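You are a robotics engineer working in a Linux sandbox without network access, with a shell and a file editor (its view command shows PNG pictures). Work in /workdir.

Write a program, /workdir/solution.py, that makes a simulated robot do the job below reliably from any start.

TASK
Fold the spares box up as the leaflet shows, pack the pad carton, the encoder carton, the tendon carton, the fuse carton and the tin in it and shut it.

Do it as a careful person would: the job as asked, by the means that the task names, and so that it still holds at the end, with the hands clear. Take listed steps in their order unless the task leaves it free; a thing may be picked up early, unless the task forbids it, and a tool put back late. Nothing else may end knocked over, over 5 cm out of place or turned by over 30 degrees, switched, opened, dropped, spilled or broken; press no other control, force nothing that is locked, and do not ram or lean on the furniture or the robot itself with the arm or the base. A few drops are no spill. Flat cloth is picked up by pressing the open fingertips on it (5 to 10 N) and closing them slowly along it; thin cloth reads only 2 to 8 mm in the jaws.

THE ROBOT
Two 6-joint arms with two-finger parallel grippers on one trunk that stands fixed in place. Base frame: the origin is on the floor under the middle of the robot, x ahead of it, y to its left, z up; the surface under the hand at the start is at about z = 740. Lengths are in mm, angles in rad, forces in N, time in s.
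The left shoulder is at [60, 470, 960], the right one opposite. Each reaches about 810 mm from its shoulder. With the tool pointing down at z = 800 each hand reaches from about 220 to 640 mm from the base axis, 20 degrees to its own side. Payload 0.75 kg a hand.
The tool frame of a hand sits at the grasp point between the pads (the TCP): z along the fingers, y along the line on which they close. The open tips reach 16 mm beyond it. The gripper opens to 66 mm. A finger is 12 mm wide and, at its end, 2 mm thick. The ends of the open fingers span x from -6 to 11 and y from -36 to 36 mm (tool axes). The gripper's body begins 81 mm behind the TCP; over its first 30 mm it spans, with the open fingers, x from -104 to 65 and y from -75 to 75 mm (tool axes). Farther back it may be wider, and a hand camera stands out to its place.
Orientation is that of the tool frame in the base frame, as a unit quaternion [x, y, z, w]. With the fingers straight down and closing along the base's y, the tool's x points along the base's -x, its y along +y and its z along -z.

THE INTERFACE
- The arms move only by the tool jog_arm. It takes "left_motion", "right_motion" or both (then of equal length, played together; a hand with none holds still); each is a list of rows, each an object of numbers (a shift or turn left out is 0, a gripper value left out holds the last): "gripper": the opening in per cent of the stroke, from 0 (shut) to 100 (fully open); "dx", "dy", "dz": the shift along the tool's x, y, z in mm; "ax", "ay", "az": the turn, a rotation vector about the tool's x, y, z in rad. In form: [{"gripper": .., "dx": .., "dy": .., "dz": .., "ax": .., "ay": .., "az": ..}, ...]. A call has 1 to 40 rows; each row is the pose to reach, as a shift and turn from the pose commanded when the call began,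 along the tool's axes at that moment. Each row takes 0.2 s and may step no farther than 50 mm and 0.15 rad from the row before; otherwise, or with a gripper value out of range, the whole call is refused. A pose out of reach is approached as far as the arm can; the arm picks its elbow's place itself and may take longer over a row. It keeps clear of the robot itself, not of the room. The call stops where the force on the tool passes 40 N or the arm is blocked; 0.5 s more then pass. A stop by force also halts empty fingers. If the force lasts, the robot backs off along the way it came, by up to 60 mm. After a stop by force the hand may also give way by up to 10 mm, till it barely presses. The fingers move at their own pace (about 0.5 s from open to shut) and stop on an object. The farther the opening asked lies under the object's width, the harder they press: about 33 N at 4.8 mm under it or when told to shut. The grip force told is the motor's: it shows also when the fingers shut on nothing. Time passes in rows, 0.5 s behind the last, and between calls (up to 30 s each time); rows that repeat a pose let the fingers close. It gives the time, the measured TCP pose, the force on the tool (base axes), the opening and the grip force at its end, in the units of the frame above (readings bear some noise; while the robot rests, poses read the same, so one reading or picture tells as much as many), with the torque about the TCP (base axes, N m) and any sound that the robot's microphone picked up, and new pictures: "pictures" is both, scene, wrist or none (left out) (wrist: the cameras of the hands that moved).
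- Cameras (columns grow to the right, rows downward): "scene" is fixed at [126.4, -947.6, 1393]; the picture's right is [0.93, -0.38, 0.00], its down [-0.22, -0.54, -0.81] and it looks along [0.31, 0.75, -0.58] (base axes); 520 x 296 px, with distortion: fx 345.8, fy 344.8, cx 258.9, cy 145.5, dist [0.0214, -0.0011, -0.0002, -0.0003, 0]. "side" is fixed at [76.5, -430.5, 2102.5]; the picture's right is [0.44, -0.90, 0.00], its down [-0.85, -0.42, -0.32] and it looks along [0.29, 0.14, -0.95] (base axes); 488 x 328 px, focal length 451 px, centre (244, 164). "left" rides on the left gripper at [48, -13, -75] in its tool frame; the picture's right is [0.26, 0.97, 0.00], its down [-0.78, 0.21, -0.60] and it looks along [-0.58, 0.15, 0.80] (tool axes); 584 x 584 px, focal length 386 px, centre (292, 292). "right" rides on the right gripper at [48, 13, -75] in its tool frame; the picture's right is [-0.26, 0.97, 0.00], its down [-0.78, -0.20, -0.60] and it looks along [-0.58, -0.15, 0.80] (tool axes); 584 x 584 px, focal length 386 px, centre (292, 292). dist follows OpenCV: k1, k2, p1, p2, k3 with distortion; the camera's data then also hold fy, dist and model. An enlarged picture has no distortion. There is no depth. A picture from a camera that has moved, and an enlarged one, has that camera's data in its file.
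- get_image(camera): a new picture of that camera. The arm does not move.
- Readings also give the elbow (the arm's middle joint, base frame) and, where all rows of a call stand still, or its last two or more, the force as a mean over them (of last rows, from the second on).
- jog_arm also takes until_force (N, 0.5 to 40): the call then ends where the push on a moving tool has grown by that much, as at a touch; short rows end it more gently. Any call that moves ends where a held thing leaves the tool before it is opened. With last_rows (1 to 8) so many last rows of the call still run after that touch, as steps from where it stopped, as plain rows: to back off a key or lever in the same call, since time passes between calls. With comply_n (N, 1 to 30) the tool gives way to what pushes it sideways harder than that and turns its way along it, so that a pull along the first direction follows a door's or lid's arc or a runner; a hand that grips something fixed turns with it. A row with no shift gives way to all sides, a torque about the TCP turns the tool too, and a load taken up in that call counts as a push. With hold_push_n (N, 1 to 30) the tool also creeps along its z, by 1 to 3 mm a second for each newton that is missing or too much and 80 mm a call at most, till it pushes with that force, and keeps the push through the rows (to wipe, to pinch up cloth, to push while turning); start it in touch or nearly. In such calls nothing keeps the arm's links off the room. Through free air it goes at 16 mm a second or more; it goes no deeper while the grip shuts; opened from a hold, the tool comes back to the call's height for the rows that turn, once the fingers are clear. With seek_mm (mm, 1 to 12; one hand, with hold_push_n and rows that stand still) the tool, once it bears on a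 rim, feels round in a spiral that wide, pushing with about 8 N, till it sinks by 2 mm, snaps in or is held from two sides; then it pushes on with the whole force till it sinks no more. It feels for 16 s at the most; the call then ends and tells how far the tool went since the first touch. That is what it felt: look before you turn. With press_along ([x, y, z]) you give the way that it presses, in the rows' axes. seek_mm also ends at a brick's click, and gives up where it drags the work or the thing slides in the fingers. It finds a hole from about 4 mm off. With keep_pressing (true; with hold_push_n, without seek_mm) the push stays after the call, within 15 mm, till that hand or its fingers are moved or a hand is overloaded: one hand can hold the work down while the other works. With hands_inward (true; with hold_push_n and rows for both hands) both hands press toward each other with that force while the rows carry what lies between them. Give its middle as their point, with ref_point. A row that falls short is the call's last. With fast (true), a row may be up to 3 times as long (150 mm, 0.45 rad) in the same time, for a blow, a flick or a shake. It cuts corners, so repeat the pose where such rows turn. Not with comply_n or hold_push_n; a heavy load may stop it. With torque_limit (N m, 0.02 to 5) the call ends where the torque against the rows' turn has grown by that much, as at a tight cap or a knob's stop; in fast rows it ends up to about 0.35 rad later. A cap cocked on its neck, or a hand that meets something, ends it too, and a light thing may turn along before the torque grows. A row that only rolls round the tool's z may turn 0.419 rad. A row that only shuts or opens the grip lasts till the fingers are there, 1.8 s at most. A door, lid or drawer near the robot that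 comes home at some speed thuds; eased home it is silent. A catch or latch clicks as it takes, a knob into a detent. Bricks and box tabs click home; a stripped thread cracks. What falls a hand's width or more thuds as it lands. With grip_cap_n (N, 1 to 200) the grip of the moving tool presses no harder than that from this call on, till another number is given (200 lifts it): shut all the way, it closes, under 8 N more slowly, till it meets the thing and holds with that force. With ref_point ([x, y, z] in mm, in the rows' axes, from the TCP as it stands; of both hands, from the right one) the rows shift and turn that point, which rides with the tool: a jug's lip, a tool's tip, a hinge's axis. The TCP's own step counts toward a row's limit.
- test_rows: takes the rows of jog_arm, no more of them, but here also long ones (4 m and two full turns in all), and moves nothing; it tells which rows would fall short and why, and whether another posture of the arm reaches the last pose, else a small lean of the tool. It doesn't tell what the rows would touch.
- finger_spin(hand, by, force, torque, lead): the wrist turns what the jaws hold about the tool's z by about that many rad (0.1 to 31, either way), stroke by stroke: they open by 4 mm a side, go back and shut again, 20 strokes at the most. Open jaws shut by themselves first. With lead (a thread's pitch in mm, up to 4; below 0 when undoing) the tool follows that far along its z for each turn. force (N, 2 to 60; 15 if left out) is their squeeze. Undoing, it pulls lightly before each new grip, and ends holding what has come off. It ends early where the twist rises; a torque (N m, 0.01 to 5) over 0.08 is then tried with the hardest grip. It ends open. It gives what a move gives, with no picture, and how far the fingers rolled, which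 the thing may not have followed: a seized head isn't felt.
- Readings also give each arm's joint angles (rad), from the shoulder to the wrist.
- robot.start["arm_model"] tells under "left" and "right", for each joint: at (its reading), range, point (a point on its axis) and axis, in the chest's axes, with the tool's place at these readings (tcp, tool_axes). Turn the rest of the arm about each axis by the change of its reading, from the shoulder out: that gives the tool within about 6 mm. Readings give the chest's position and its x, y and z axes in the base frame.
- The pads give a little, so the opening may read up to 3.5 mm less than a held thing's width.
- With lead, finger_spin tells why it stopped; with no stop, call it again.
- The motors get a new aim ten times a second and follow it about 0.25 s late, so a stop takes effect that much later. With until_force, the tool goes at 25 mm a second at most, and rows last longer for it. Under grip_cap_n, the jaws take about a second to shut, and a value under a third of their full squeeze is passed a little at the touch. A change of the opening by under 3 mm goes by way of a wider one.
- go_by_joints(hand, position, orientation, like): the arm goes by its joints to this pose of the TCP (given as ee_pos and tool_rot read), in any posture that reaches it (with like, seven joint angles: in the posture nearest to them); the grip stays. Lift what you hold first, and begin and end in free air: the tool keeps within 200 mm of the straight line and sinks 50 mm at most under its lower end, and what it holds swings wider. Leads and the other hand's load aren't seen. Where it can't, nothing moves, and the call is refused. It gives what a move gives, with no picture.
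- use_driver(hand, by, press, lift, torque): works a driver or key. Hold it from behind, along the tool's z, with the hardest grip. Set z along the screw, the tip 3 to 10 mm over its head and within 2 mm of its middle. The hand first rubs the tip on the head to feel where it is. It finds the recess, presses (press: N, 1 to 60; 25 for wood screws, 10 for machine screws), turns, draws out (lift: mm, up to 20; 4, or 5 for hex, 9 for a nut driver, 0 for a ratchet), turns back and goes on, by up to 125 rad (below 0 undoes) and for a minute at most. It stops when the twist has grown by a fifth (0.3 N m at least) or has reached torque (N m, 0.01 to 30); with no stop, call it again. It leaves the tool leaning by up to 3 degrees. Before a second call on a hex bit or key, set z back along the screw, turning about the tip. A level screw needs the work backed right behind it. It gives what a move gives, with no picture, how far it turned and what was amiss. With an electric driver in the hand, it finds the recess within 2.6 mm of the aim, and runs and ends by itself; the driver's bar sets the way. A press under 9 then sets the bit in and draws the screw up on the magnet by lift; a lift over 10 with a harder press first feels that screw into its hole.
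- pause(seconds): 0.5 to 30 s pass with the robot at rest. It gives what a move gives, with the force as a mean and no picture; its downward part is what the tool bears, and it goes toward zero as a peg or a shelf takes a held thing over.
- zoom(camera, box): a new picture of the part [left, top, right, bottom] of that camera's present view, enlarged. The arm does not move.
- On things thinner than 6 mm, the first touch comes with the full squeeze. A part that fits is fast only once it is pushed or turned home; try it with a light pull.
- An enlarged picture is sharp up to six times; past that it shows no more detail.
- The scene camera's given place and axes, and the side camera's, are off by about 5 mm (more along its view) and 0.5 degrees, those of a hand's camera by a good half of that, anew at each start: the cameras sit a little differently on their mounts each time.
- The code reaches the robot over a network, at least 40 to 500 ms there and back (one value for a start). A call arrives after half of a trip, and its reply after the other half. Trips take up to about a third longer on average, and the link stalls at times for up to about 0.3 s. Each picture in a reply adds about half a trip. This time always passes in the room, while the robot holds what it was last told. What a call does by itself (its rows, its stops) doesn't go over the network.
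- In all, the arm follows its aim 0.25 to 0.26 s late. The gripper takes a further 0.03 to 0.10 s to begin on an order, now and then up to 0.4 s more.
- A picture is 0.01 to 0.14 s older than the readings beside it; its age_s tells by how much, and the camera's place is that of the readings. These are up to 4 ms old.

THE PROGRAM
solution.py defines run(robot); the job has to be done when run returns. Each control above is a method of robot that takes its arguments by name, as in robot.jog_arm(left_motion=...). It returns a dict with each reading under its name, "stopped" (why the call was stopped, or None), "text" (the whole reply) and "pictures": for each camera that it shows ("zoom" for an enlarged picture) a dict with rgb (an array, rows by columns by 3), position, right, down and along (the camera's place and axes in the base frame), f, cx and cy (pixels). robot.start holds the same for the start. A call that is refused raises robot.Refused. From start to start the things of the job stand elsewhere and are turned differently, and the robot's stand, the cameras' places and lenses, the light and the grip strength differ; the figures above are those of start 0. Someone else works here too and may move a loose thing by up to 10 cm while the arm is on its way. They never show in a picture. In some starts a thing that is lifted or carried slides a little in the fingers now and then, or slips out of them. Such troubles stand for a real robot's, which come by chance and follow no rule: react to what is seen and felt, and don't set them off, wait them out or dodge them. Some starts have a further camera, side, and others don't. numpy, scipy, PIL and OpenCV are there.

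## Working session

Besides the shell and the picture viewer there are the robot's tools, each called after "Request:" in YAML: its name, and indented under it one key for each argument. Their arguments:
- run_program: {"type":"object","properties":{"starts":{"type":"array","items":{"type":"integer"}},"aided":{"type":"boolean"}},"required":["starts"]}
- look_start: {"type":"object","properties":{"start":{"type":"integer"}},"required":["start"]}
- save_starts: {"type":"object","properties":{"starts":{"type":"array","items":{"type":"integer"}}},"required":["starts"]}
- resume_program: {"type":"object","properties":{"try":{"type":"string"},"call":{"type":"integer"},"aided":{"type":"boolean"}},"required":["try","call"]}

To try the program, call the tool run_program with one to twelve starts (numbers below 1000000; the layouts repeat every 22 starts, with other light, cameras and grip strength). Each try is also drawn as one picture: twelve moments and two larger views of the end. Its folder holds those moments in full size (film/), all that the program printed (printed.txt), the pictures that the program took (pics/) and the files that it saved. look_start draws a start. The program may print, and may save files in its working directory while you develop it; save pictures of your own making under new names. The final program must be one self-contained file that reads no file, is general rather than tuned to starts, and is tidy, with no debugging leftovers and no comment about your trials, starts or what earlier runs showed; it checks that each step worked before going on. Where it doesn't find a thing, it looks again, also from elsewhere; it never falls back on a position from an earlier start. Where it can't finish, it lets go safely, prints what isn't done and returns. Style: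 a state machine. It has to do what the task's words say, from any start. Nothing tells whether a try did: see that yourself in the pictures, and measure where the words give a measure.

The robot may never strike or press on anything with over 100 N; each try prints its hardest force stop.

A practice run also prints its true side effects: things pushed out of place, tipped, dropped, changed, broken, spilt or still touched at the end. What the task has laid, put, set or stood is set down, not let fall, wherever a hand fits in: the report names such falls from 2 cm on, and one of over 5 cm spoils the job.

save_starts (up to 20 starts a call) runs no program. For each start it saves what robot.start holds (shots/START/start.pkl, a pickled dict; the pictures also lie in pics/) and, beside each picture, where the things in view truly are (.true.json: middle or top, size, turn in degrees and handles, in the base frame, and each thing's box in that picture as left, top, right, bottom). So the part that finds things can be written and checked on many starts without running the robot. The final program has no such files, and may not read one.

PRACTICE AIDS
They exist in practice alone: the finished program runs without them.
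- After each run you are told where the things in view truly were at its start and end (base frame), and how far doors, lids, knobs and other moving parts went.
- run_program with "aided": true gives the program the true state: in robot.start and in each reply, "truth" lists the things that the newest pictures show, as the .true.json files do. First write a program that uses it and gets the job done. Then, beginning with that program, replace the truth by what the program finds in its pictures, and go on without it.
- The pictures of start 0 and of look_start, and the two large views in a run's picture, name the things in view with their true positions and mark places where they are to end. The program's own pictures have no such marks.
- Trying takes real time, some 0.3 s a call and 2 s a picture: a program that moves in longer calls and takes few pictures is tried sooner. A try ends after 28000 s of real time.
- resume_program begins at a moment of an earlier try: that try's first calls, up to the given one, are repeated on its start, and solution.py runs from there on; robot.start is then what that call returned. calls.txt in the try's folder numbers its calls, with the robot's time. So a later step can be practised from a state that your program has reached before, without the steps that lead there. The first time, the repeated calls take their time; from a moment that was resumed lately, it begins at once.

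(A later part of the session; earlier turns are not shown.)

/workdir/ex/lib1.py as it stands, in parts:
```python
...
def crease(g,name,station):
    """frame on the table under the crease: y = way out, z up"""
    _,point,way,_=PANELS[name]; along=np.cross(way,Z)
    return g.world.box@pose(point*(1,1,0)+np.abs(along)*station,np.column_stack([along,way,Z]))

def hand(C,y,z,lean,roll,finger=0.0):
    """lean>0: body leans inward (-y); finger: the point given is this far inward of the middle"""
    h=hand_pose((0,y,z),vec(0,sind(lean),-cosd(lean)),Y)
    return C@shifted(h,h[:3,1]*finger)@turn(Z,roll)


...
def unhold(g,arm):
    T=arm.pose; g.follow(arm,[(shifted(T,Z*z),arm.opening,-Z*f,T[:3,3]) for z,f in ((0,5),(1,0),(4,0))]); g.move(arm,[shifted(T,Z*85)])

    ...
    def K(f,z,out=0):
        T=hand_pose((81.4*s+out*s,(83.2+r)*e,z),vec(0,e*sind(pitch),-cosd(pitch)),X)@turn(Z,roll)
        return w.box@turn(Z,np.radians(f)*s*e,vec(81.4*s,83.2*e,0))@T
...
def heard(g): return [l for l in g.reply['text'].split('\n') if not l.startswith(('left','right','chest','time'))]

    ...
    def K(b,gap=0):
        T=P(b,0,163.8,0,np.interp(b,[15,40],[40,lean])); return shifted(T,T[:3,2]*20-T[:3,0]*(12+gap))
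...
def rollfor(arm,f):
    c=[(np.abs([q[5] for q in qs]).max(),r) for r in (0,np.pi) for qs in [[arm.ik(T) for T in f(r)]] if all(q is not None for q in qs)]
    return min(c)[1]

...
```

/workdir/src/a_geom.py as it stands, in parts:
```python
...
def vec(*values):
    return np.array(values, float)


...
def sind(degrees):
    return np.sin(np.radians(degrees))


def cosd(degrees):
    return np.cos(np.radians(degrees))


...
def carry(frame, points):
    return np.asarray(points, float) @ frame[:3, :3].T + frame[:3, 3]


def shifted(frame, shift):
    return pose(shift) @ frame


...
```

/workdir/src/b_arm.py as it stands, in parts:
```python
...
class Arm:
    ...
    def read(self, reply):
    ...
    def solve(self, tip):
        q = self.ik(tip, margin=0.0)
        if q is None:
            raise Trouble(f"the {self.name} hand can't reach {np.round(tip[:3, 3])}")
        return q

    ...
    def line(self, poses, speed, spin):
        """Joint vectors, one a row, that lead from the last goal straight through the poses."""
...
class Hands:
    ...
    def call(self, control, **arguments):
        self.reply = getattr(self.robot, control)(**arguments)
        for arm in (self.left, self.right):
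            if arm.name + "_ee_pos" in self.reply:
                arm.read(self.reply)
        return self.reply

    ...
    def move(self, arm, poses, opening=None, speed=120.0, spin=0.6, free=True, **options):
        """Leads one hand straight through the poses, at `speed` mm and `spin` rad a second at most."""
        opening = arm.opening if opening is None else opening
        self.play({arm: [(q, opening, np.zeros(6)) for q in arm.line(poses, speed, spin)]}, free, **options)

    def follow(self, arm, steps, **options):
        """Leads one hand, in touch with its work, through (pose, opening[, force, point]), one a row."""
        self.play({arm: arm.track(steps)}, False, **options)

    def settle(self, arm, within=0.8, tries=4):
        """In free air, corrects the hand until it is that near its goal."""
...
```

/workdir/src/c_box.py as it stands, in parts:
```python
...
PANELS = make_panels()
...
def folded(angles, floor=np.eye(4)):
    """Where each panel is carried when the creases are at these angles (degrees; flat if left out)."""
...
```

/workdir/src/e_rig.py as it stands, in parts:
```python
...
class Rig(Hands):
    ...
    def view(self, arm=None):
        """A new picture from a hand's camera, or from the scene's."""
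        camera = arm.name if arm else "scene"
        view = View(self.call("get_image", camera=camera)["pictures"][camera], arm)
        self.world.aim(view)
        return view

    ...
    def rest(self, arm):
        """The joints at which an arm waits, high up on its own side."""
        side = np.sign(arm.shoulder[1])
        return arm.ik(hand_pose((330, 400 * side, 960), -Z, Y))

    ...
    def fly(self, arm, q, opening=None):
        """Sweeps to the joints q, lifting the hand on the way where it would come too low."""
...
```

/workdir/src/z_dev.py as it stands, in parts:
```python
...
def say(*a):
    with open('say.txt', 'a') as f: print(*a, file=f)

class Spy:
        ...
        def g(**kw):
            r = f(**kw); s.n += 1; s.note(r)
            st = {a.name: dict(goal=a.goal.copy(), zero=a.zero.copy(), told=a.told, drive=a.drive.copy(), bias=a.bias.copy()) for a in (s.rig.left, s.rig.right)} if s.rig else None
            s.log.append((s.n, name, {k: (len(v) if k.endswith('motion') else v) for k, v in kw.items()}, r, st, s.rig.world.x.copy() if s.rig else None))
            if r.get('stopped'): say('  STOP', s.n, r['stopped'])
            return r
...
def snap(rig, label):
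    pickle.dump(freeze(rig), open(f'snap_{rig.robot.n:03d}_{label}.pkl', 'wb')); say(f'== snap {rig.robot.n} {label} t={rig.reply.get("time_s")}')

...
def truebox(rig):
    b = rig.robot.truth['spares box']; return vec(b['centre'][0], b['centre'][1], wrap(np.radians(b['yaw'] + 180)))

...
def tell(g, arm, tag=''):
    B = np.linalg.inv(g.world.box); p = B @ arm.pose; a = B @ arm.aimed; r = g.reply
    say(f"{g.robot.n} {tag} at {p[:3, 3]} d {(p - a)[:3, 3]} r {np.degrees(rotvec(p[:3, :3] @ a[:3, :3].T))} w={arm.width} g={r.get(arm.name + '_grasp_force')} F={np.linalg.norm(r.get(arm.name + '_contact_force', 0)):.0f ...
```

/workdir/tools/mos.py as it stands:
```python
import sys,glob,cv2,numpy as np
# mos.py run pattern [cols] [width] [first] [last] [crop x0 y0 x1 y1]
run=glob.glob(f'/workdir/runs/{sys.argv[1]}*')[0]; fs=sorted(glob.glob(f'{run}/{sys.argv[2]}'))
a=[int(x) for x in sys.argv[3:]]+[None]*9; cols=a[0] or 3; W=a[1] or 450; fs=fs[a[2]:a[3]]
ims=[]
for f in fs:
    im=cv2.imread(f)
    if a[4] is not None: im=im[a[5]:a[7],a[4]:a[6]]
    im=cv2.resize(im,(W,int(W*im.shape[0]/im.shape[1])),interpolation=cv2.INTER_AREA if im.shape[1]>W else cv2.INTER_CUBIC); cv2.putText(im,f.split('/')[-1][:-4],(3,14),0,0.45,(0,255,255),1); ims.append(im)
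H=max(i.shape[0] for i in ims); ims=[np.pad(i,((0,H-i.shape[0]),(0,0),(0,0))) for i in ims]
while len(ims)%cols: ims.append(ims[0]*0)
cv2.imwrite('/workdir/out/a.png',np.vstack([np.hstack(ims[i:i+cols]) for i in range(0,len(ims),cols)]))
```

View /workdir/out/b.png

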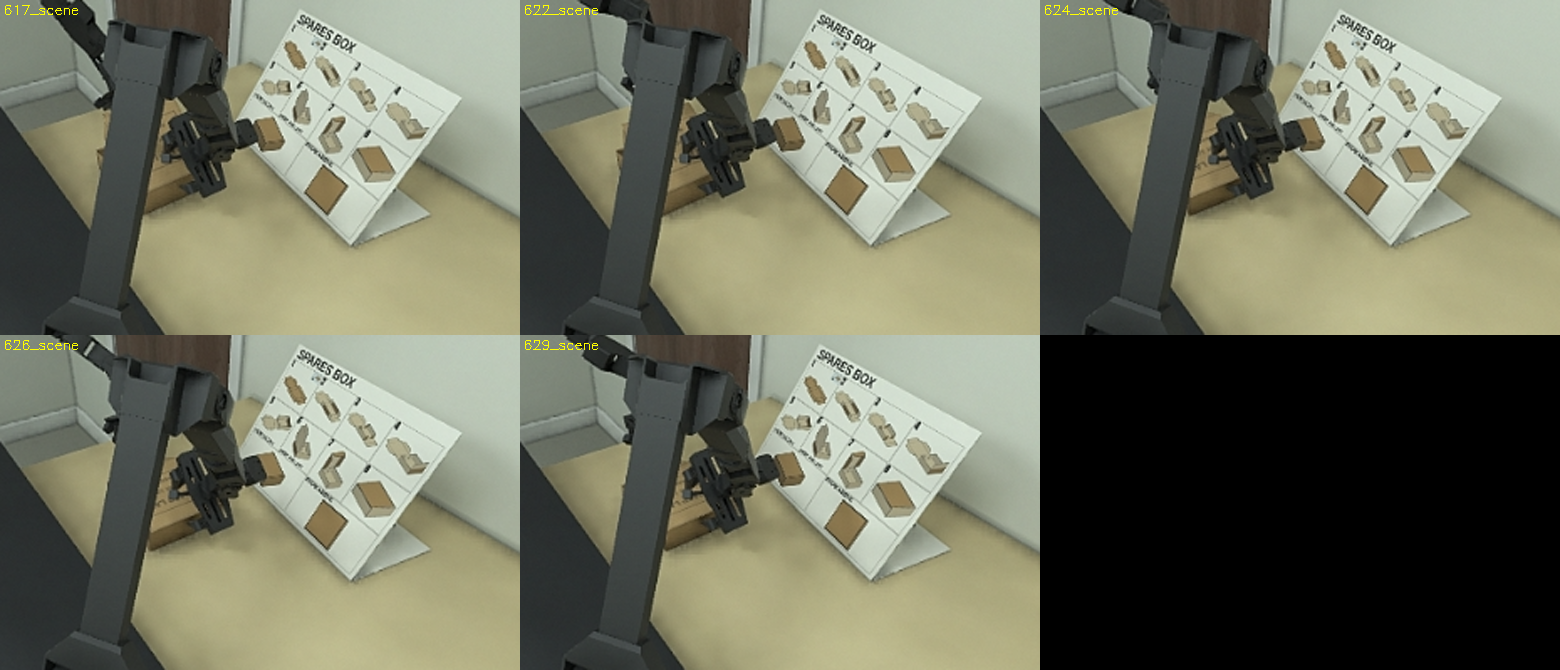

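View /workdir/out/a.png

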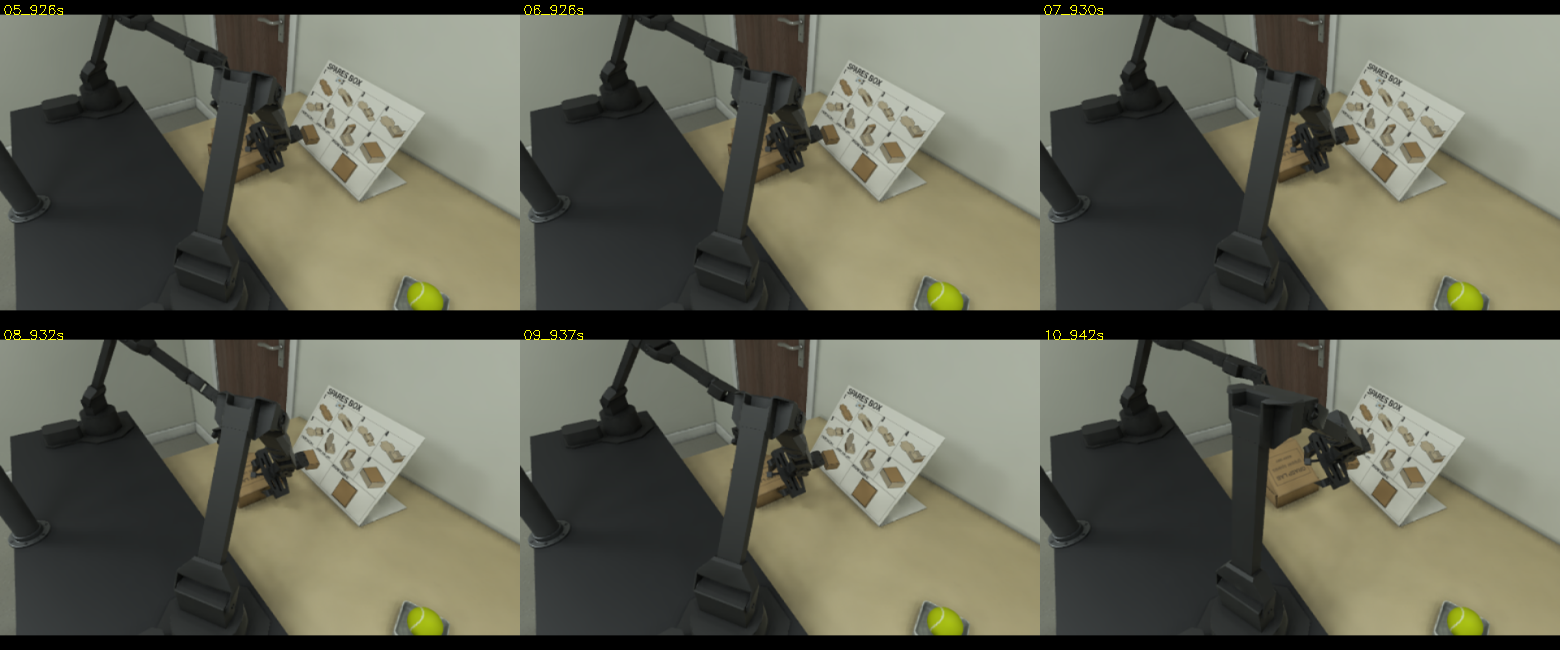

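```bash
cd /workdir && cat > tools/side.py <<'EOF'
import sys,numpy as np,cv2,glob
src=''.join(open(f).read()+'\n' for f in sorted(glob.glob('/workdir/src/[a-e]_*.py'))); exec(src)
def lidpt(b,l,d,off=0,f=0,r=None):
    F=folded({'back':b,'lid':l,'flap':f})
    return carry(F['lid'],(0,-137.5-d,-off))[1:] if r is None else carry(F['flap'],(0,-301.3-r,-off))[1:]
S=2.0
def px(p): return (int((p[0]+130)*S),int((230-p[1])*S))
def canvas(): return np.full((int(240*S),int(380*S),3),255,np.uint8)
def drawbox(im,ang,col=(40,90,160)):
    a=dict(front=90,rim=78,inner=102); a.update({('wing',1):90,('side',1):90}); a.update(ang); F=folded(a)
    cv2.line(im,px((-130,0)),px((250,0)),(0,0,0),1)
    for n in ('floor','front','rim','inner','back','lid','flap',('wing',1)):
        P=carry(F[n],PANELS[n][3]); cv2.polylines(im,[np.array([px(p[1:]) for p in P])],True,col,1 if isinstance(n,tuple) else 3)
def drawhand(im,tipmid,lean,o,col=(80,80,80)):
    """lean>0: body toward +v"""
    up=np.array([sind(lean),cosd(lean)]); c=np.array([cosd(lean),-sind(lean)])
    for s in (1,-1):
        P=[tipmid+s*c*(o/2+y)+up*z for y,z in ((0,0),(2,0),(30,63),(30,97),(0,97))]
        cv2.polylines(im,[np.array([px(p) for p in P])],True,col,1)
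    P=[tipmid+c*y+up*z for y,z in ((-75,97),(75,97),(75,127),(-75,127))]; cv2.polylines(im,[np.array([px(p) for p in P])],True,col,1)
EOF
cat > /tmp/d.py <<'EOF'
exec(open('/workdir/tools/side.py').read())
def V(l,f,gap=0,d=134,r=20):
    a=lidpt(90,l,d); b=lidpt(90,l,0,gap,f,r); e=b-a; lean=np.degrees(np.arctan2(-e[1],e[0])); o=np.linalg.norm(e); return (a+b)/2,lean,o
ims=[]
for l,f,gap in ((64,60,12),(64,60,0),(67,85,0),(70,106,0)):
    im=canvas(); drawbox(im,dict(back=90,lid=l,flap=f)); m,lean,o=V(l,f,gap); print(l,f,m,lean,o); drawhand(im,m,lean,o); ims.append(im)
cv2.imwrite('/workdir/out/a.png',np.vstack([np.hstack(ims[:2]),np.hstack(ims[2:])]))
EOF
python3 /tmp/d.py
```

```text
64 60 [ 58.85148024 117.78565492] -12.885711916780124 52.647925235072606
64 60 [ 55.49632282 112.81142948] -2.300785728769651 44.6477621250065
67 85 [ 55.3655236  102.26912436] 9.718801844573045 38.971894020839514
70 106 [54.32751091 93.63206452] 19.24262962171501 32.91114886702357
```

View /workdir/out/a.png

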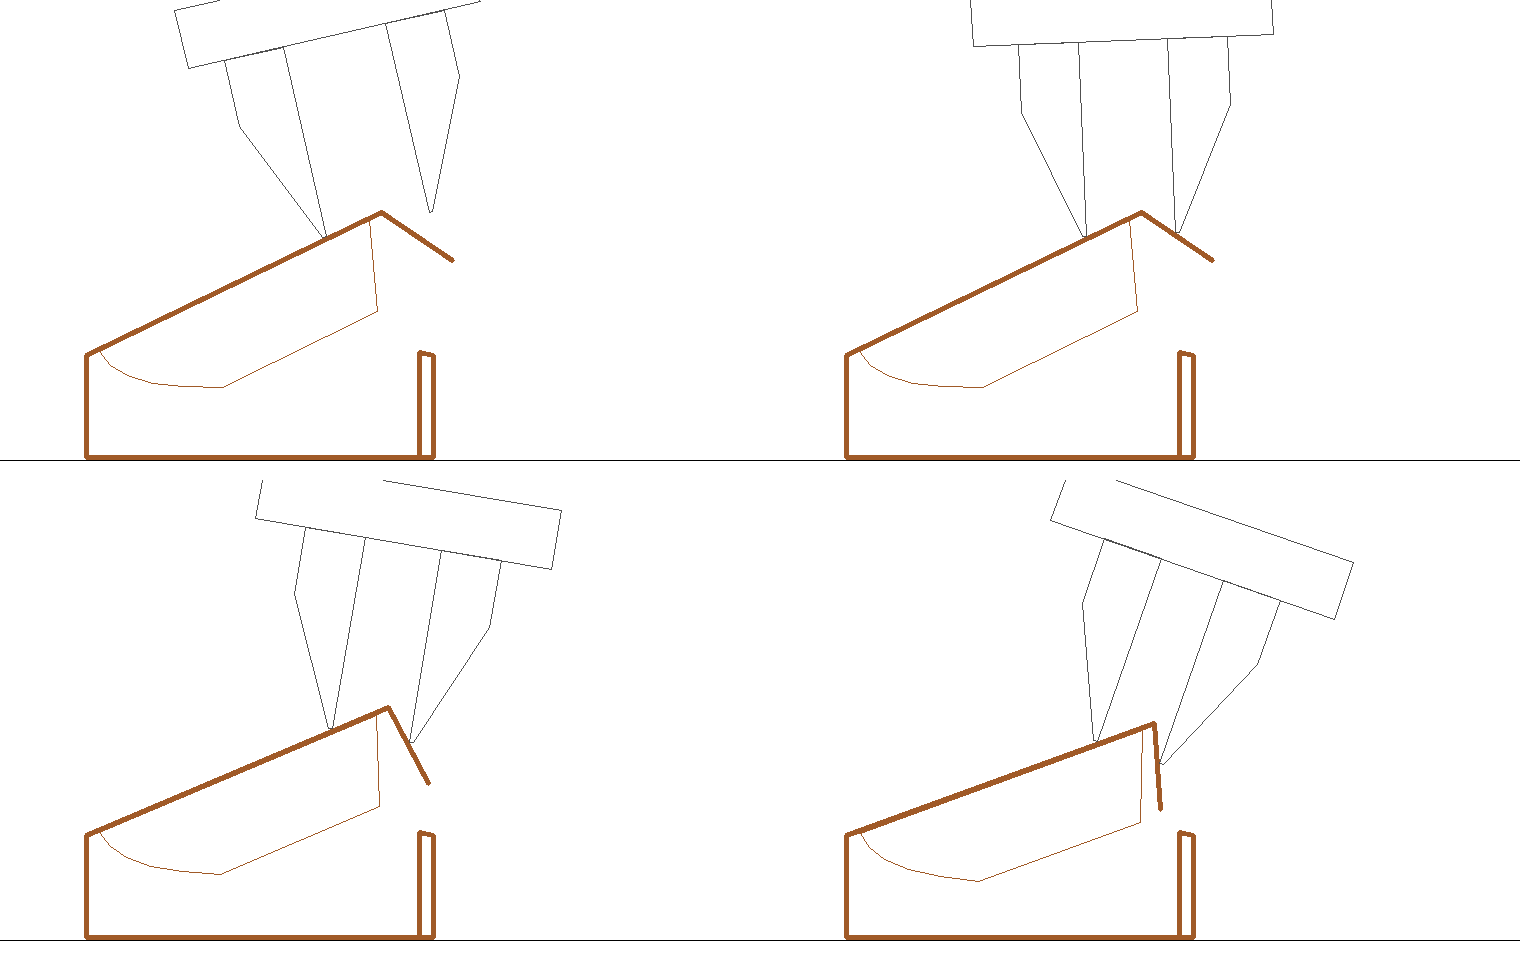

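```bash
cd /workdir && cat > ex/p21.py <<'EOF'
def experiment(g):
    L,R,w=g.left,g.right,g.world; C=crease(g,'front',0); w.x[:3]=truebox(g)+(3.5,1,0)
    def P(D,e,roll,lean=42): return hand(C,-173.3+D*cosd(e),52.3+D*sind(e),-lean,roll)
    def at(l,f,r=26):
        p=lidpt(90,l,0,2.5,f,r)-(-86.7,52.3); return np.hypot(*p),np.degrees(np.arctan2(p[1],p[0]))
    roll=rollfor(L,lambda r:[P(215,35,r),P(160,5,r),P(120,2,r,10)]); say(roll,at(55,60),at(64,60),at(66,108),at(80,104))
    D0,e0=at(62,60)
    g.move(L,[shifted(L.aimed,vec(0,40,20)),P(230,20,roll),P(D0+25,36,roll),P(D0,36,roll)]); g.settle(L); tell(g,L,'above')
    g.move(L,[P(D0,e,roll) for e in (30,25,e0)],speed=40,free=False); g.view(); tell(g,L,'on flap')
    for part in ((70,80),(90,100,110)):
        g.move(L,[P(*at(62,f),roll) for f in part],speed=20,free=False); g.view(); tell(g,L,'f%d'%part[-1])
    g.view(L); snap(g,'folded')
    g.move(L,[P(*at(l,110),roll) for l in (66,70,74,78)],speed=30,free=False); g.view(); tell(g,L,'in'); snap(g,'in')
    T=L.aimed; g.move(L,[shifted(T,C[:3,1]*25+Z*3)],speed=25,free=False); g.view(L); tell(g,L,'off')
    g.move(L,[P(190,20,roll),P(140,22,roll,10)]); g.view(); tell(g,L,'over')
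    g.move(L,[P(140,e,roll,10) for e in (12,6,2)],speed=40,free=False); T=P(140,0.5,roll,10); g.follow(L,[(T,0,-Z*f,T[:3,3]) for f in (1,2,4)+(4,)*25]); g.view(); tell(g,L,'down'); say(heard(g)); snap(g,'down')
    g.move(R,[shifted(R.aimed,vec(0,-40,40)),shifted(R.aimed,vec(0,-100,100))]); tell(g,R,'R off')
    unhold(g,L); g.view(); tell(g,L,'free'); g.fly(R,g.rest(R)); g.call('pause',seconds=20); g.view(L); g.view(); tell(g,L,'later')
EOF
./b ex/p21.py 062 535
```

```text
1199 lines
```

Request:
resume_program:
  try: "062_start14"
  call: 535
  aided: true

```text
start 14: the program ran to its end; ended at 974 s after 28 calls; force stops 0; side effects: none; picture: runs/063_start14/film.png
truly, at the start (base frame, mm): spares box middle [352.0, -164.0, 741.0], turned -176.0 degrees; pad carton middle [352.0, 107.0, 749.0], turned 105.0 degrees; spares box inside top [352.0, -166.0, 743.0], turned -176.0 degrees; encoder carton middle [333.0, 206.0, 750.0], turned 29.0 degrees; tendon carton middle [562.0, 183.0, 749.0], turned -138.0 degrees; fuse carton middle [433.0, 133.0, 749.0], turned 119.0 degrees; tin middle [636.0, 120.0, 749.0], turned 178.0 degrees; spares box right side middle [245.0, -172.0, 741.0], turned to -0.0 degrees (shut 90.0, open 0.0); spares box front wall middle [343.0, -52.0, 741.0], turned to -0.0 degrees (shut 90.0, open 0.0); spares box right front ear middle [237.0, -60.0, 741.0], turned to -0.0 degrees (shut 90.0, open 0.0); spares box wall top middle [341.0, -23.0, 741.0], turned to -0.0 degrees (shut 90.0, open 0.0); spares box back wall middle [361.0, -276.0, 741.0], turned to -0.0 degrees (shut 90.0, open 0.0); spares box left side middle [459.0, -155.0, 741.0], turned to -0.0 degrees (shut 90.0, open 0.0); spares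 box inner wall middle [339.0, 5.0, 741.0], turned to -0.0 degrees (shut 90.0, open 0.0); spares box right back ear middle [254.0, -284.0, 741.0], turned to 0.0 degrees (shut 90.0, open 0.0); spares box left front ear middle [450.0, -43.0, 741.0], turned to -0.0 degrees (shut 90.0, open 0.0)
truly, at the end (base frame, mm): spares box middle [395.0, -30.0, 741.0], turned 180.0 degrees; pad carton middle [360.0, -70.0, 752.0], turned 90.0 degrees; encoder carton middle [425.0, -84.0, 753.0], turned 89.0 degrees; tin middle [425.0, -27.0, 752.0], turned 132.0 degrees; spares box lid flap middle [395.0, 44.0, 802.0], turned to 92.0 degrees (shut 90.0, open 0.0); spares box wall top middle [395.0, 54.0, 793.0], turned to 75.4 degrees (shut 90.0, open 0.0); spares box lid middle [395.0, -39.0, 808.0], turned to 82.7 degrees (shut 90.0, open 0.0); spares box inner wall middle [395.0, 50.0, 769.0], turned to 103.5 degrees (shut 90.0, open 0.0); spares box front wall middle [395.0, 57.0, 767.0], turned to 89.6 degrees (shut 90.0, open 0.0); spares box left lid wing middle [472.0, -32.0, 789.0], turned to 90.5 degrees (shut 90.0, open 0.0); spares box right lid wing middle [317.0, -32.0, 789.0], turned to 88.7 degrees (shut 90.0, open 0.0); spares box left side middle [477.0, -30.0, 767.0], turned to 88.7 degrees (shut 90.0, open 0.0); spares box right side middle [313.0, -29.0, 767.0], turned to 88.7 degrees (shut 90.0, open 0.0); spares box back wall middle [394.0, -118.0, 767.0], turned to 86.6 degrees (shut 90.0, open 0.0); spares box left back ear middle [448.0, -113.0, 768.0], turned to 89.3 degrees (shut 90.0, open 0.0); spares box right back ear middle [341.0, -113.0, 768.0], turned to 89.3 degrees (shut 90.0, open 0.0)
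truly, parts that move: spares box right side turns from 90 (shut) to 0 (open) degrees: -0 at the start, -0 to 88.7 on the way, 88.7 at the end; spares box front wall turns from 90 (shut) to 0 (open) degrees: -0 at the start, -0 to 90.5 on the way, 89.6 at the end; spares box right front ear turns from 90 (shut) to 0 (open) degrees: -0 at the start, -0 to -0 on the way, -0 at the end; spares box wall top turns from 90 (shut) to 0 (open) degrees: -0 at the start, -0 to 78.4 on the way, 75.4 at the end; spares box back wall turns from 90 (shut) to 0 (open) degrees: -0 at the start, -0 to 90.5 on the way, 86.6 at the end; spares box left side turns from 90 (shut) to 0 (open) degrees: -0 at the start, -0 to 88.7 on the way, 88.7 at the end; spares box inner wall turns from 90 (shut) to 0 (open) degrees: -0 at the start, -0 to 103.6 on the way, 103.5 at the end; spares box right back ear turns from 90 (shut) to 0 (open) degrees: 0 at the start, 0 to 90.1 on the way, 89.3 at the end
```

```bash
cd /workdir && cat runs/063*/say.txt | sed 's/left //g;s/right //g;s/ r \[[^]]*\]//' | cut -c1-330
```

```text
0 (np.float64(181.1079678222744), np.float64(28.39031362188199)) (np.float64(181.14383697471948), np.float64(19.385288420449022)) (np.float64(161.35760236717633), np.float64(14.68608767963974)) (np.float64(163.2509010758013), np.float64(0.7003099358807828))
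539 above at [ -1.8  57.7 158.8] d [ 0.3 -0.2  0.1] w=0.0 g=21.7 F=14 | lid flap=59.3 back wall=90.5 lid=53.8 back ear=90.0 back ear=90.0 lid wing=92.9 lid wing=88.7 side=88.7 wall top=75.5 | box [387.0, -15.0, 741.0] -179.0 tilt 0
541 on flap at [ -3.4  80.8 117.6] d [-1.4  0.8 -0.8] w=0.0 g=None F=0 | lid flap=61.9 back wall=90.5 lid=59.4 back ear=90.0 back ear=90.0 wall top=75.5 inner wall=103.4 lid wing=92.9 front wall=89.6 | box [387.0, -15.0, 741.0] -179.0 tilt 0
543 f80 at [ -2.   75.2 111.2] d [0.1 0.3 0.5] w=0.0 g=None F=0 | lid flap=75.0 back wall=89.6 lid=60.4 back ear=89.6 wall top=75.5 back ear=89.6 inner wall=103.4 front wall=89.6 lid wing=92.9 | box [388.0, -16.0, 741.0] -179.0 tilt 0
545 f110 at [ -1.7  64.9 103. ] d [ 0.3  1.6 -0.8] w=0.0 g=None F=0 | lid flap=95.4 back wall=86.5 lid=64.1 wall top=75.5 back ear=89.3 back ear=89.3 inner wall=103.4 front wall=89.6 lid wing=92.9 | box [388.0, -16.0, 741.0] -179.0 tilt 0
== snap 546 folded t=None
548 in at [-2.6 78.  56.7] d [-0.6  6.4 -3.1] w=0.0 g=None F=0 | lid flap=89.2 wall top=75.4 inner wall=103.5 front wall=89.6 back wall=86.4 lid=78.2 back ear=89.3 back ear=89.3 lid wing=92.9 lid wing=88.7 | box [388.0, -17.0, 741.0] -179.0 tilt 0
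== snap 548 in t=None
550 off at [-4.5 98.8 61.1] d [-2.4  2.2 -1.7] w=0.0 g=None F=0 | wall top=75.4 back wall=85.7 front wall=89.6 inner wall=103.5 lid=63.6 lid flap=60.8 back ear=89.3 back ear=89.3 lid wing=92.9 | box [388.0, -16.0, 741.0] -179.0 tilt 0
552 over at [  8.4  52.1 105.1] d [10.5 11.   0.4] w=0.0 g=None F=0 | lid flap=106.6 back wall=83.8 lid=66.2 back ear=89.1 wall top=75.4 back ear=89.1 inner wall=103.6 front wall=89.6 lid wing=92.8 | box [395.0, -20.0, 741.0] 180.0 tilt 0
555 down at [11.9 69.  53.5] d [14.  17.6 -0. ] w=0.0 g=None F=0 | lid flap=91.9 wall top=75.4 inner wall=103.5 front wall=89.6 back wall=86.5 back ear=89.3 lid=82.8 back ear=89.3 lid wing=90.5 | box [398.0, -25.0, 741.0] 179.0 tilt 0
['taken']
== snap 555 down t=None
556 R off at [  -3.2 -167.4  163.8] d [0.6 0.7 2.4] w=64.9 g=0.1 F=12 | lid flap=91.9 wall top=75.4 inner wall=103.5 front wall=89.6 lid=82.8 lid wing=90.5 lid wing=88.7 side=88.7 side=88.7 | box [395.0, -30.0, 741.0] 180.0 tilt 0
559 free at [  8.   64.9 137.5] d [-0.5  1.2 -1.2] w=0.0 g=None F=0 | lid flap=92.0 wall top=75.4 inner wall=103.5 lid=82.7 front wall=89.6 lid wing=90.5 lid wing=88.7 back wall=86.6 side=88.7 | box [395.0, -30.0, 741.0] 180.0 tilt 0
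563 later at [  9.   63.5 144.6] d [ 0.5 -0.2  5.8] w=0.0 g=None F=0 | lid flap=92.0 wall top=75.4 lid=82.7 inner wall=103.5 front wall=89.6 lid wing=90.5 lid wing=88.7 side=88.7 side=88.7 back wall=86.6 back ear=89.3 back ear=89.3 | box [395.0, -30.0, 741.0] 180.0 tilt 0
== snap 563 end t=None
```

```bash
cd /workdir && ls runs/063*/pics | grep png | tr '\n' ' '; python3 tools/mos.py 063 'pics/*_left.png' 3 520
```

```text
619_scene.png 625_scene.png 627_scene.png 629_scene.png 630_left.png 632_scene.png 634_left.png 636_scene.png 639_scene.png 643_scene.png 646_left.png 647_scene.png 
```

View /workdir/out/a.png

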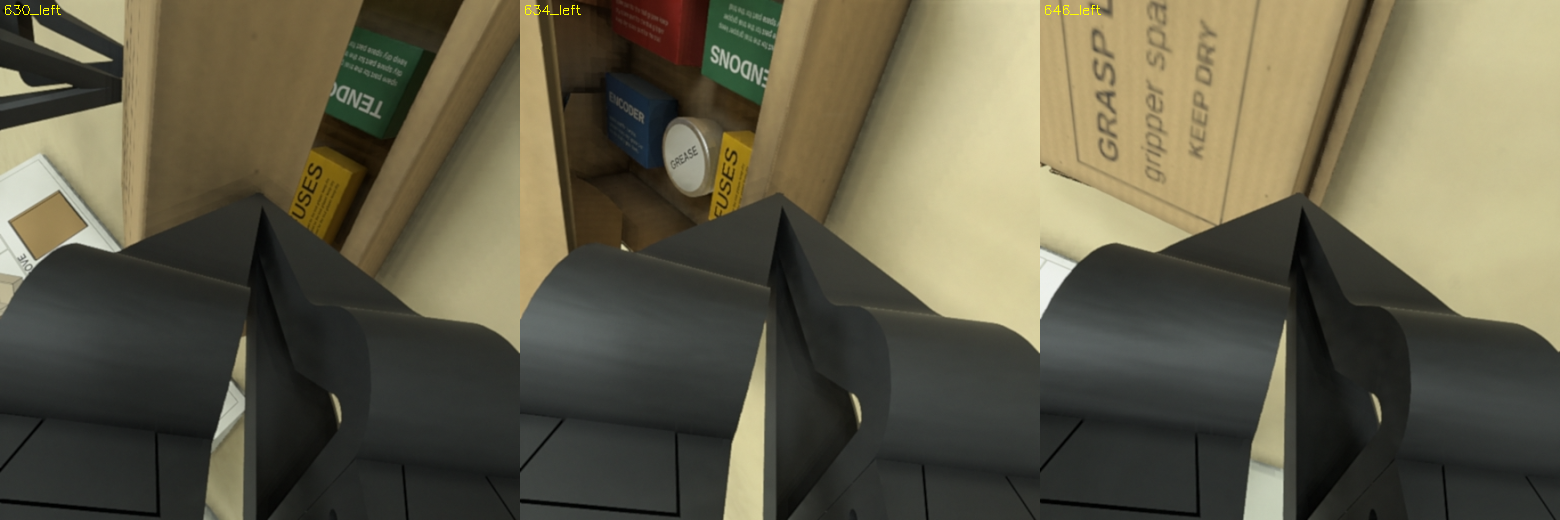

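View /workdir/runs/063_start14/film.png

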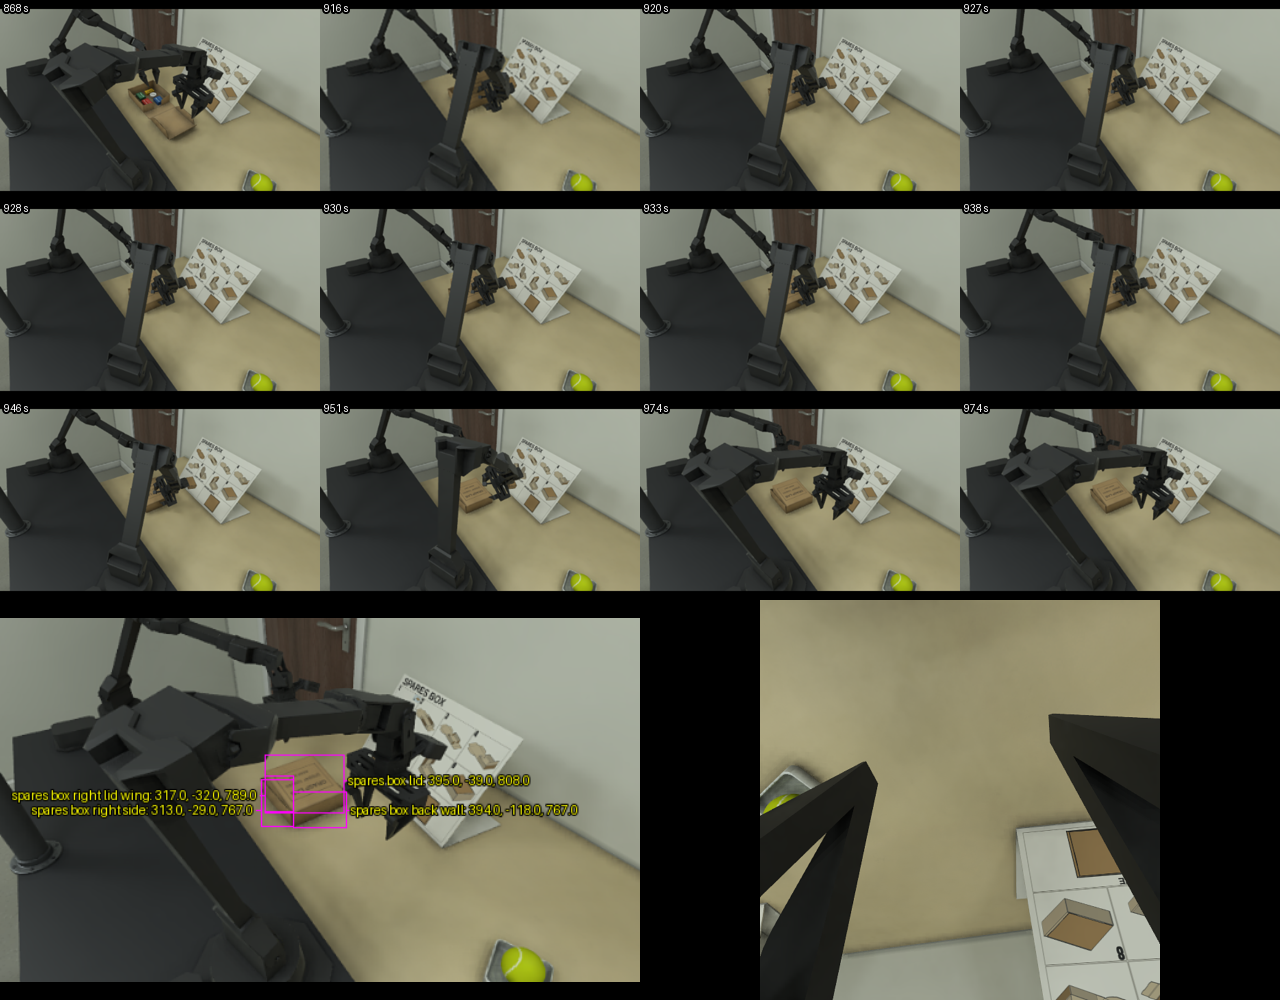

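```bash
cd /workdir
cat > ex/p22.py <<'EOF'
def experiment(g):
    L,R,w=g.left,g.right,g.world; w.x[:3]=truebox(g)+(3.5,1,0); C=crease(g,'front',0)
    P=lambda v,z,lean=10: hand(C,v-86.6,z,-lean,0)
    g.move(L,[P(50,110)],opening=0); g.move(L,[P(50,60)],speed=40,free=False); T=P(50,54); g.follow(L,[(T,0,-Z*f,T[:3,3]) for f in (0,1,2,4)+(4,)*25]); g.view(); tell(g,L,'down'); say(heard(g))
    unhold(g,L); g.view(); tell(g,L,'free'); g.call('pause',seconds=10); g.view(); tell(g,L,'later')
    g.move(L,[P(50,60)],speed=40,free=False); g.follow(L,[(T,0,-Z*f,T[:3,3]) for f in (0,1,2,4)+(4,)*5]); g.view(); tell(g,L,'down')
    Cb=crease(g,'back',0); K=lambda out,z: hand(Cb,out,z,-32,np.pi)
    g.fly(R,R.solve(K(40,90)),0); g.move(R,[K(12,40)]); g.move(R,[K(0,40)],speed=20,free=False); g.view(); tell(g,R,'back'); g.call('pause',seconds=5); say(heard(g))
    unhold(g,L); g.move(R,[K(20,40),K(40,90)]); g.view(); tell(g,L,'free'); g.fly(R,g.rest(R)); g.call('pause',seconds=30); g.view(L); g.view(); tell(g,L,'later')
EOF
./b ex/p22.py 063 563
```

```text
1190 lines
```

Request:
resume_program:
  try: "063_start14"
  call: 563
  aided: true

```text
start 14: the program ran to its end; ended at 1049 s after 25 calls; force stops 0; side effects: none; picture: runs/064_start14/film.png
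truly, at the start (base frame, mm): spares box middle [352.0, -164.0, 741.0], turned -176.0 degrees; pad carton middle [352.0, 107.0, 749.0], turned 105.0 degrees; spares box inside top [352.0, -166.0, 743.0], turned -176.0 degrees; encoder carton middle [333.0, 206.0, 750.0], turned 29.0 degrees; tendon carton middle [562.0, 183.0, 749.0], turned -138.0 degrees; fuse carton middle [433.0, 133.0, 749.0], turned 119.0 degrees; tin middle [636.0, 120.0, 749.0], turned 178.0 degrees; spares box right side middle [245.0, -172.0, 741.0], turned to -0.0 degrees (shut 90.0, open 0.0); spares box front wall middle [343.0, -52.0, 741.0], turned to -0.0 degrees (shut 90.0, open 0.0); spares box right front ear middle [237.0, -60.0, 741.0], turned to -0.0 degrees (shut 90.0, open 0.0); spares box wall top middle [341.0, -23.0, 741.0], turned to -0.0 degrees (shut 90.0, open 0.0); spares box back wall middle [361.0, -276.0, 741.0], turned to -0.0 degrees (shut 90.0, open 0.0); spares box left side middle [459.0, -155.0, 741.0], turned to -0.0 degrees (shut 90.0, open 0.0); spares box inner wall middle [339.0, 5.0, 741.0], turned to -0.0 degrees (shut 90.0, open 0.0); spares box right back ear middle [254.0, -284.0, 741.0], turned to 0.0 degrees (shut 90.0, open 0.0); spares box left front ear middle [450.0, -43.0, 741.0], turned to -0.0 degrees (shut 90.0, open 0.0)
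truly, at the end (base frame, mm): spares box middle [393.0, -27.0, 741.0], turned -180.0 degrees; spares box inside top [393.0, -29.0, 743.0], turned -180.0 degrees; spares box wall top middle [393.0, 56.0, 793.0], turned to 75.3 degrees (shut 90.0, open 0.0); spares box lid middle [393.0, -35.0, 789.0], turned to 94.6 degrees (shut 90.0, open 0.0); spares box inner wall middle [393.0, 52.0, 769.0], turned to 103.7 degrees (shut 90.0, open 0.0); spares box lid flap middle [393.0, 48.0, 765.0], turned to 85.2 degrees (shut 90.0, open 0.0); spares box front wall middle [393.0, 59.0, 767.0], turned to 89.7 degrees (shut 90.0, open 0.0); spares box left lid wing middle [470.0, -32.0, 769.0], turned to 90.5 degrees (shut 90.0, open 0.0); spares box left side middle [475.0, -27.0, 767.0], turned to 89.7 degrees (shut 90.0, open 0.0); spares box right side middle [312.0, -28.0, 767.0], turned to 89.6 degrees (shut 90.0, open 0.0); spares box back wall middle [394.0, -115.0, 767.0], turned to 87.7 degrees (shut 90.0, open 0.0); tennis ball middle [449.0, -665.0, 777.0], turned -67.0 degrees; leaflet middle [697.0, -181.0, 873.0], turned -97.0 degrees; small white tray middle [449.0, -665.0, 751.0], turned -67.0 degrees
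truly, parts that move: spares box right side turns from 90 (shut) to 0 (open) degrees: -0 at the start, -0 to 89.6 on the way, 89.6 at the end; spares box front wall turns from 90 (shut) to 0 (open) degrees: -0 at the start, -0 to 89.7 on the way, 89.7 at the end; spares box right front ear turns from 90 (shut) to 0 (open) degrees: -0 at the start, -0 to -0 on the way, -0 at the end; spares box wall top turns from 90 (shut) to 0 (open) degrees: -0 at the start, -0 to 75.5 on the way, 75.3 at the end; spares box back wall turns from 90 (shut) to 0 (open) degrees: -0 at the start, -0 to 90.5 on the way, 87.7 at the end; spares box left side turns from 90 (shut) to 0 (open) degrees: -0 at the start, -0 to 89.7 on the way, 89.7 at the end; spares box inner wall turns from 90 (shut) to 0 (open) degrees: -0 at the start, -0 to 103.7 on the way, 103.7 at the end; spares box right back ear turns from 90 (shut) to 0 (open) degrees: 0 at the start, 0 to 0 on the way, 0 at the end
```

```bash
cd /workdir && cat runs/064*/say.txt | sed 's/left //g;s/right //g;s/ r \[[^]]*\]//;s/back ear=[0-9.]* //g;s/side=[0-9.]* //g;s/wall top=[0-9.]* //' | cut -c1-330
```

```text
567 down at [-5.3 54.1 46.8] d [-5.3  4.1 -7.2] w=0.0 g=None F=0 | inner wall=103.5 lid flap=87.1 front wall=89.7 lid=93.0 lid wing=90.5 back wall=89.4 | box [394.0, -29.0, 741.0] 180.0 tilt 0
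['taken']
570 free at [ -4.8  55.6 131.4] d [ 0.5  1.5 -0.4] w=0.0 g=None F=0 | lid=94.3 inner wall=103.6 lid flap=85.6 front wall=89.7 lid wing=90.5 back wall=88.0 | box [394.0, -28.0, 741.0] -180.0 tilt 0
572 later at [ -3.   55.3 135.3] d [2.2 1.2 3.5] w=0.0 g=None F=0 | lid=94.3 inner wall=103.6 front wall=89.7 lid flap=85.6 lid wing=90.5 back wall=88.0 | box [394.0, -28.0, 741.0] -180.0 tilt 0
575 down at [-2.9 54.4 46.6] d [-2.9  4.4 -7.4] w=0.0 g=None F=0 | inner wall=103.6 lid flap=85.6 front wall=89.7 lid=94.2 lid wing=90.5 back wall=88.1 | box [394.0, -28.0, 741.0] -180.0 tilt 0
579 back at [  2.9 -88.5  42.5] d [ 2.9 -1.8  2.5] w=0.0 g=None F=0 | back wall=88.1 inner wall=103.6 lid flap=85.6 front wall=89.7 lid=94.2 lid wing=90.5 | box [394.0, -28.0, 741.0] -180.0 tilt 0
['stops so far: 2, the hardest at 40 N']
584 free at [ -2.5  55.2 133.5] d [0.3 0.6 1.8] w=0.0 g=None F=0 | back wall=87.7 lid=94.6 inner wall=103.7 lid flap=85.2 front wall=89.7 lid wing=90.5 | box [393.0, -27.0, 741.0] -180.0 tilt 0
588 later at [ -1.3  52.9 143.3] d [ 1.5 -1.7 11.6] w=0.0 g=None F=0 | lid=94.6 inner wall=103.7 lid flap=85.2 front wall=89.7 lid wing=90.5 back wall=87.7 | box [393.0, -27.0, 741.0] -180.0 tilt 0
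== snap 588 end t=None
```

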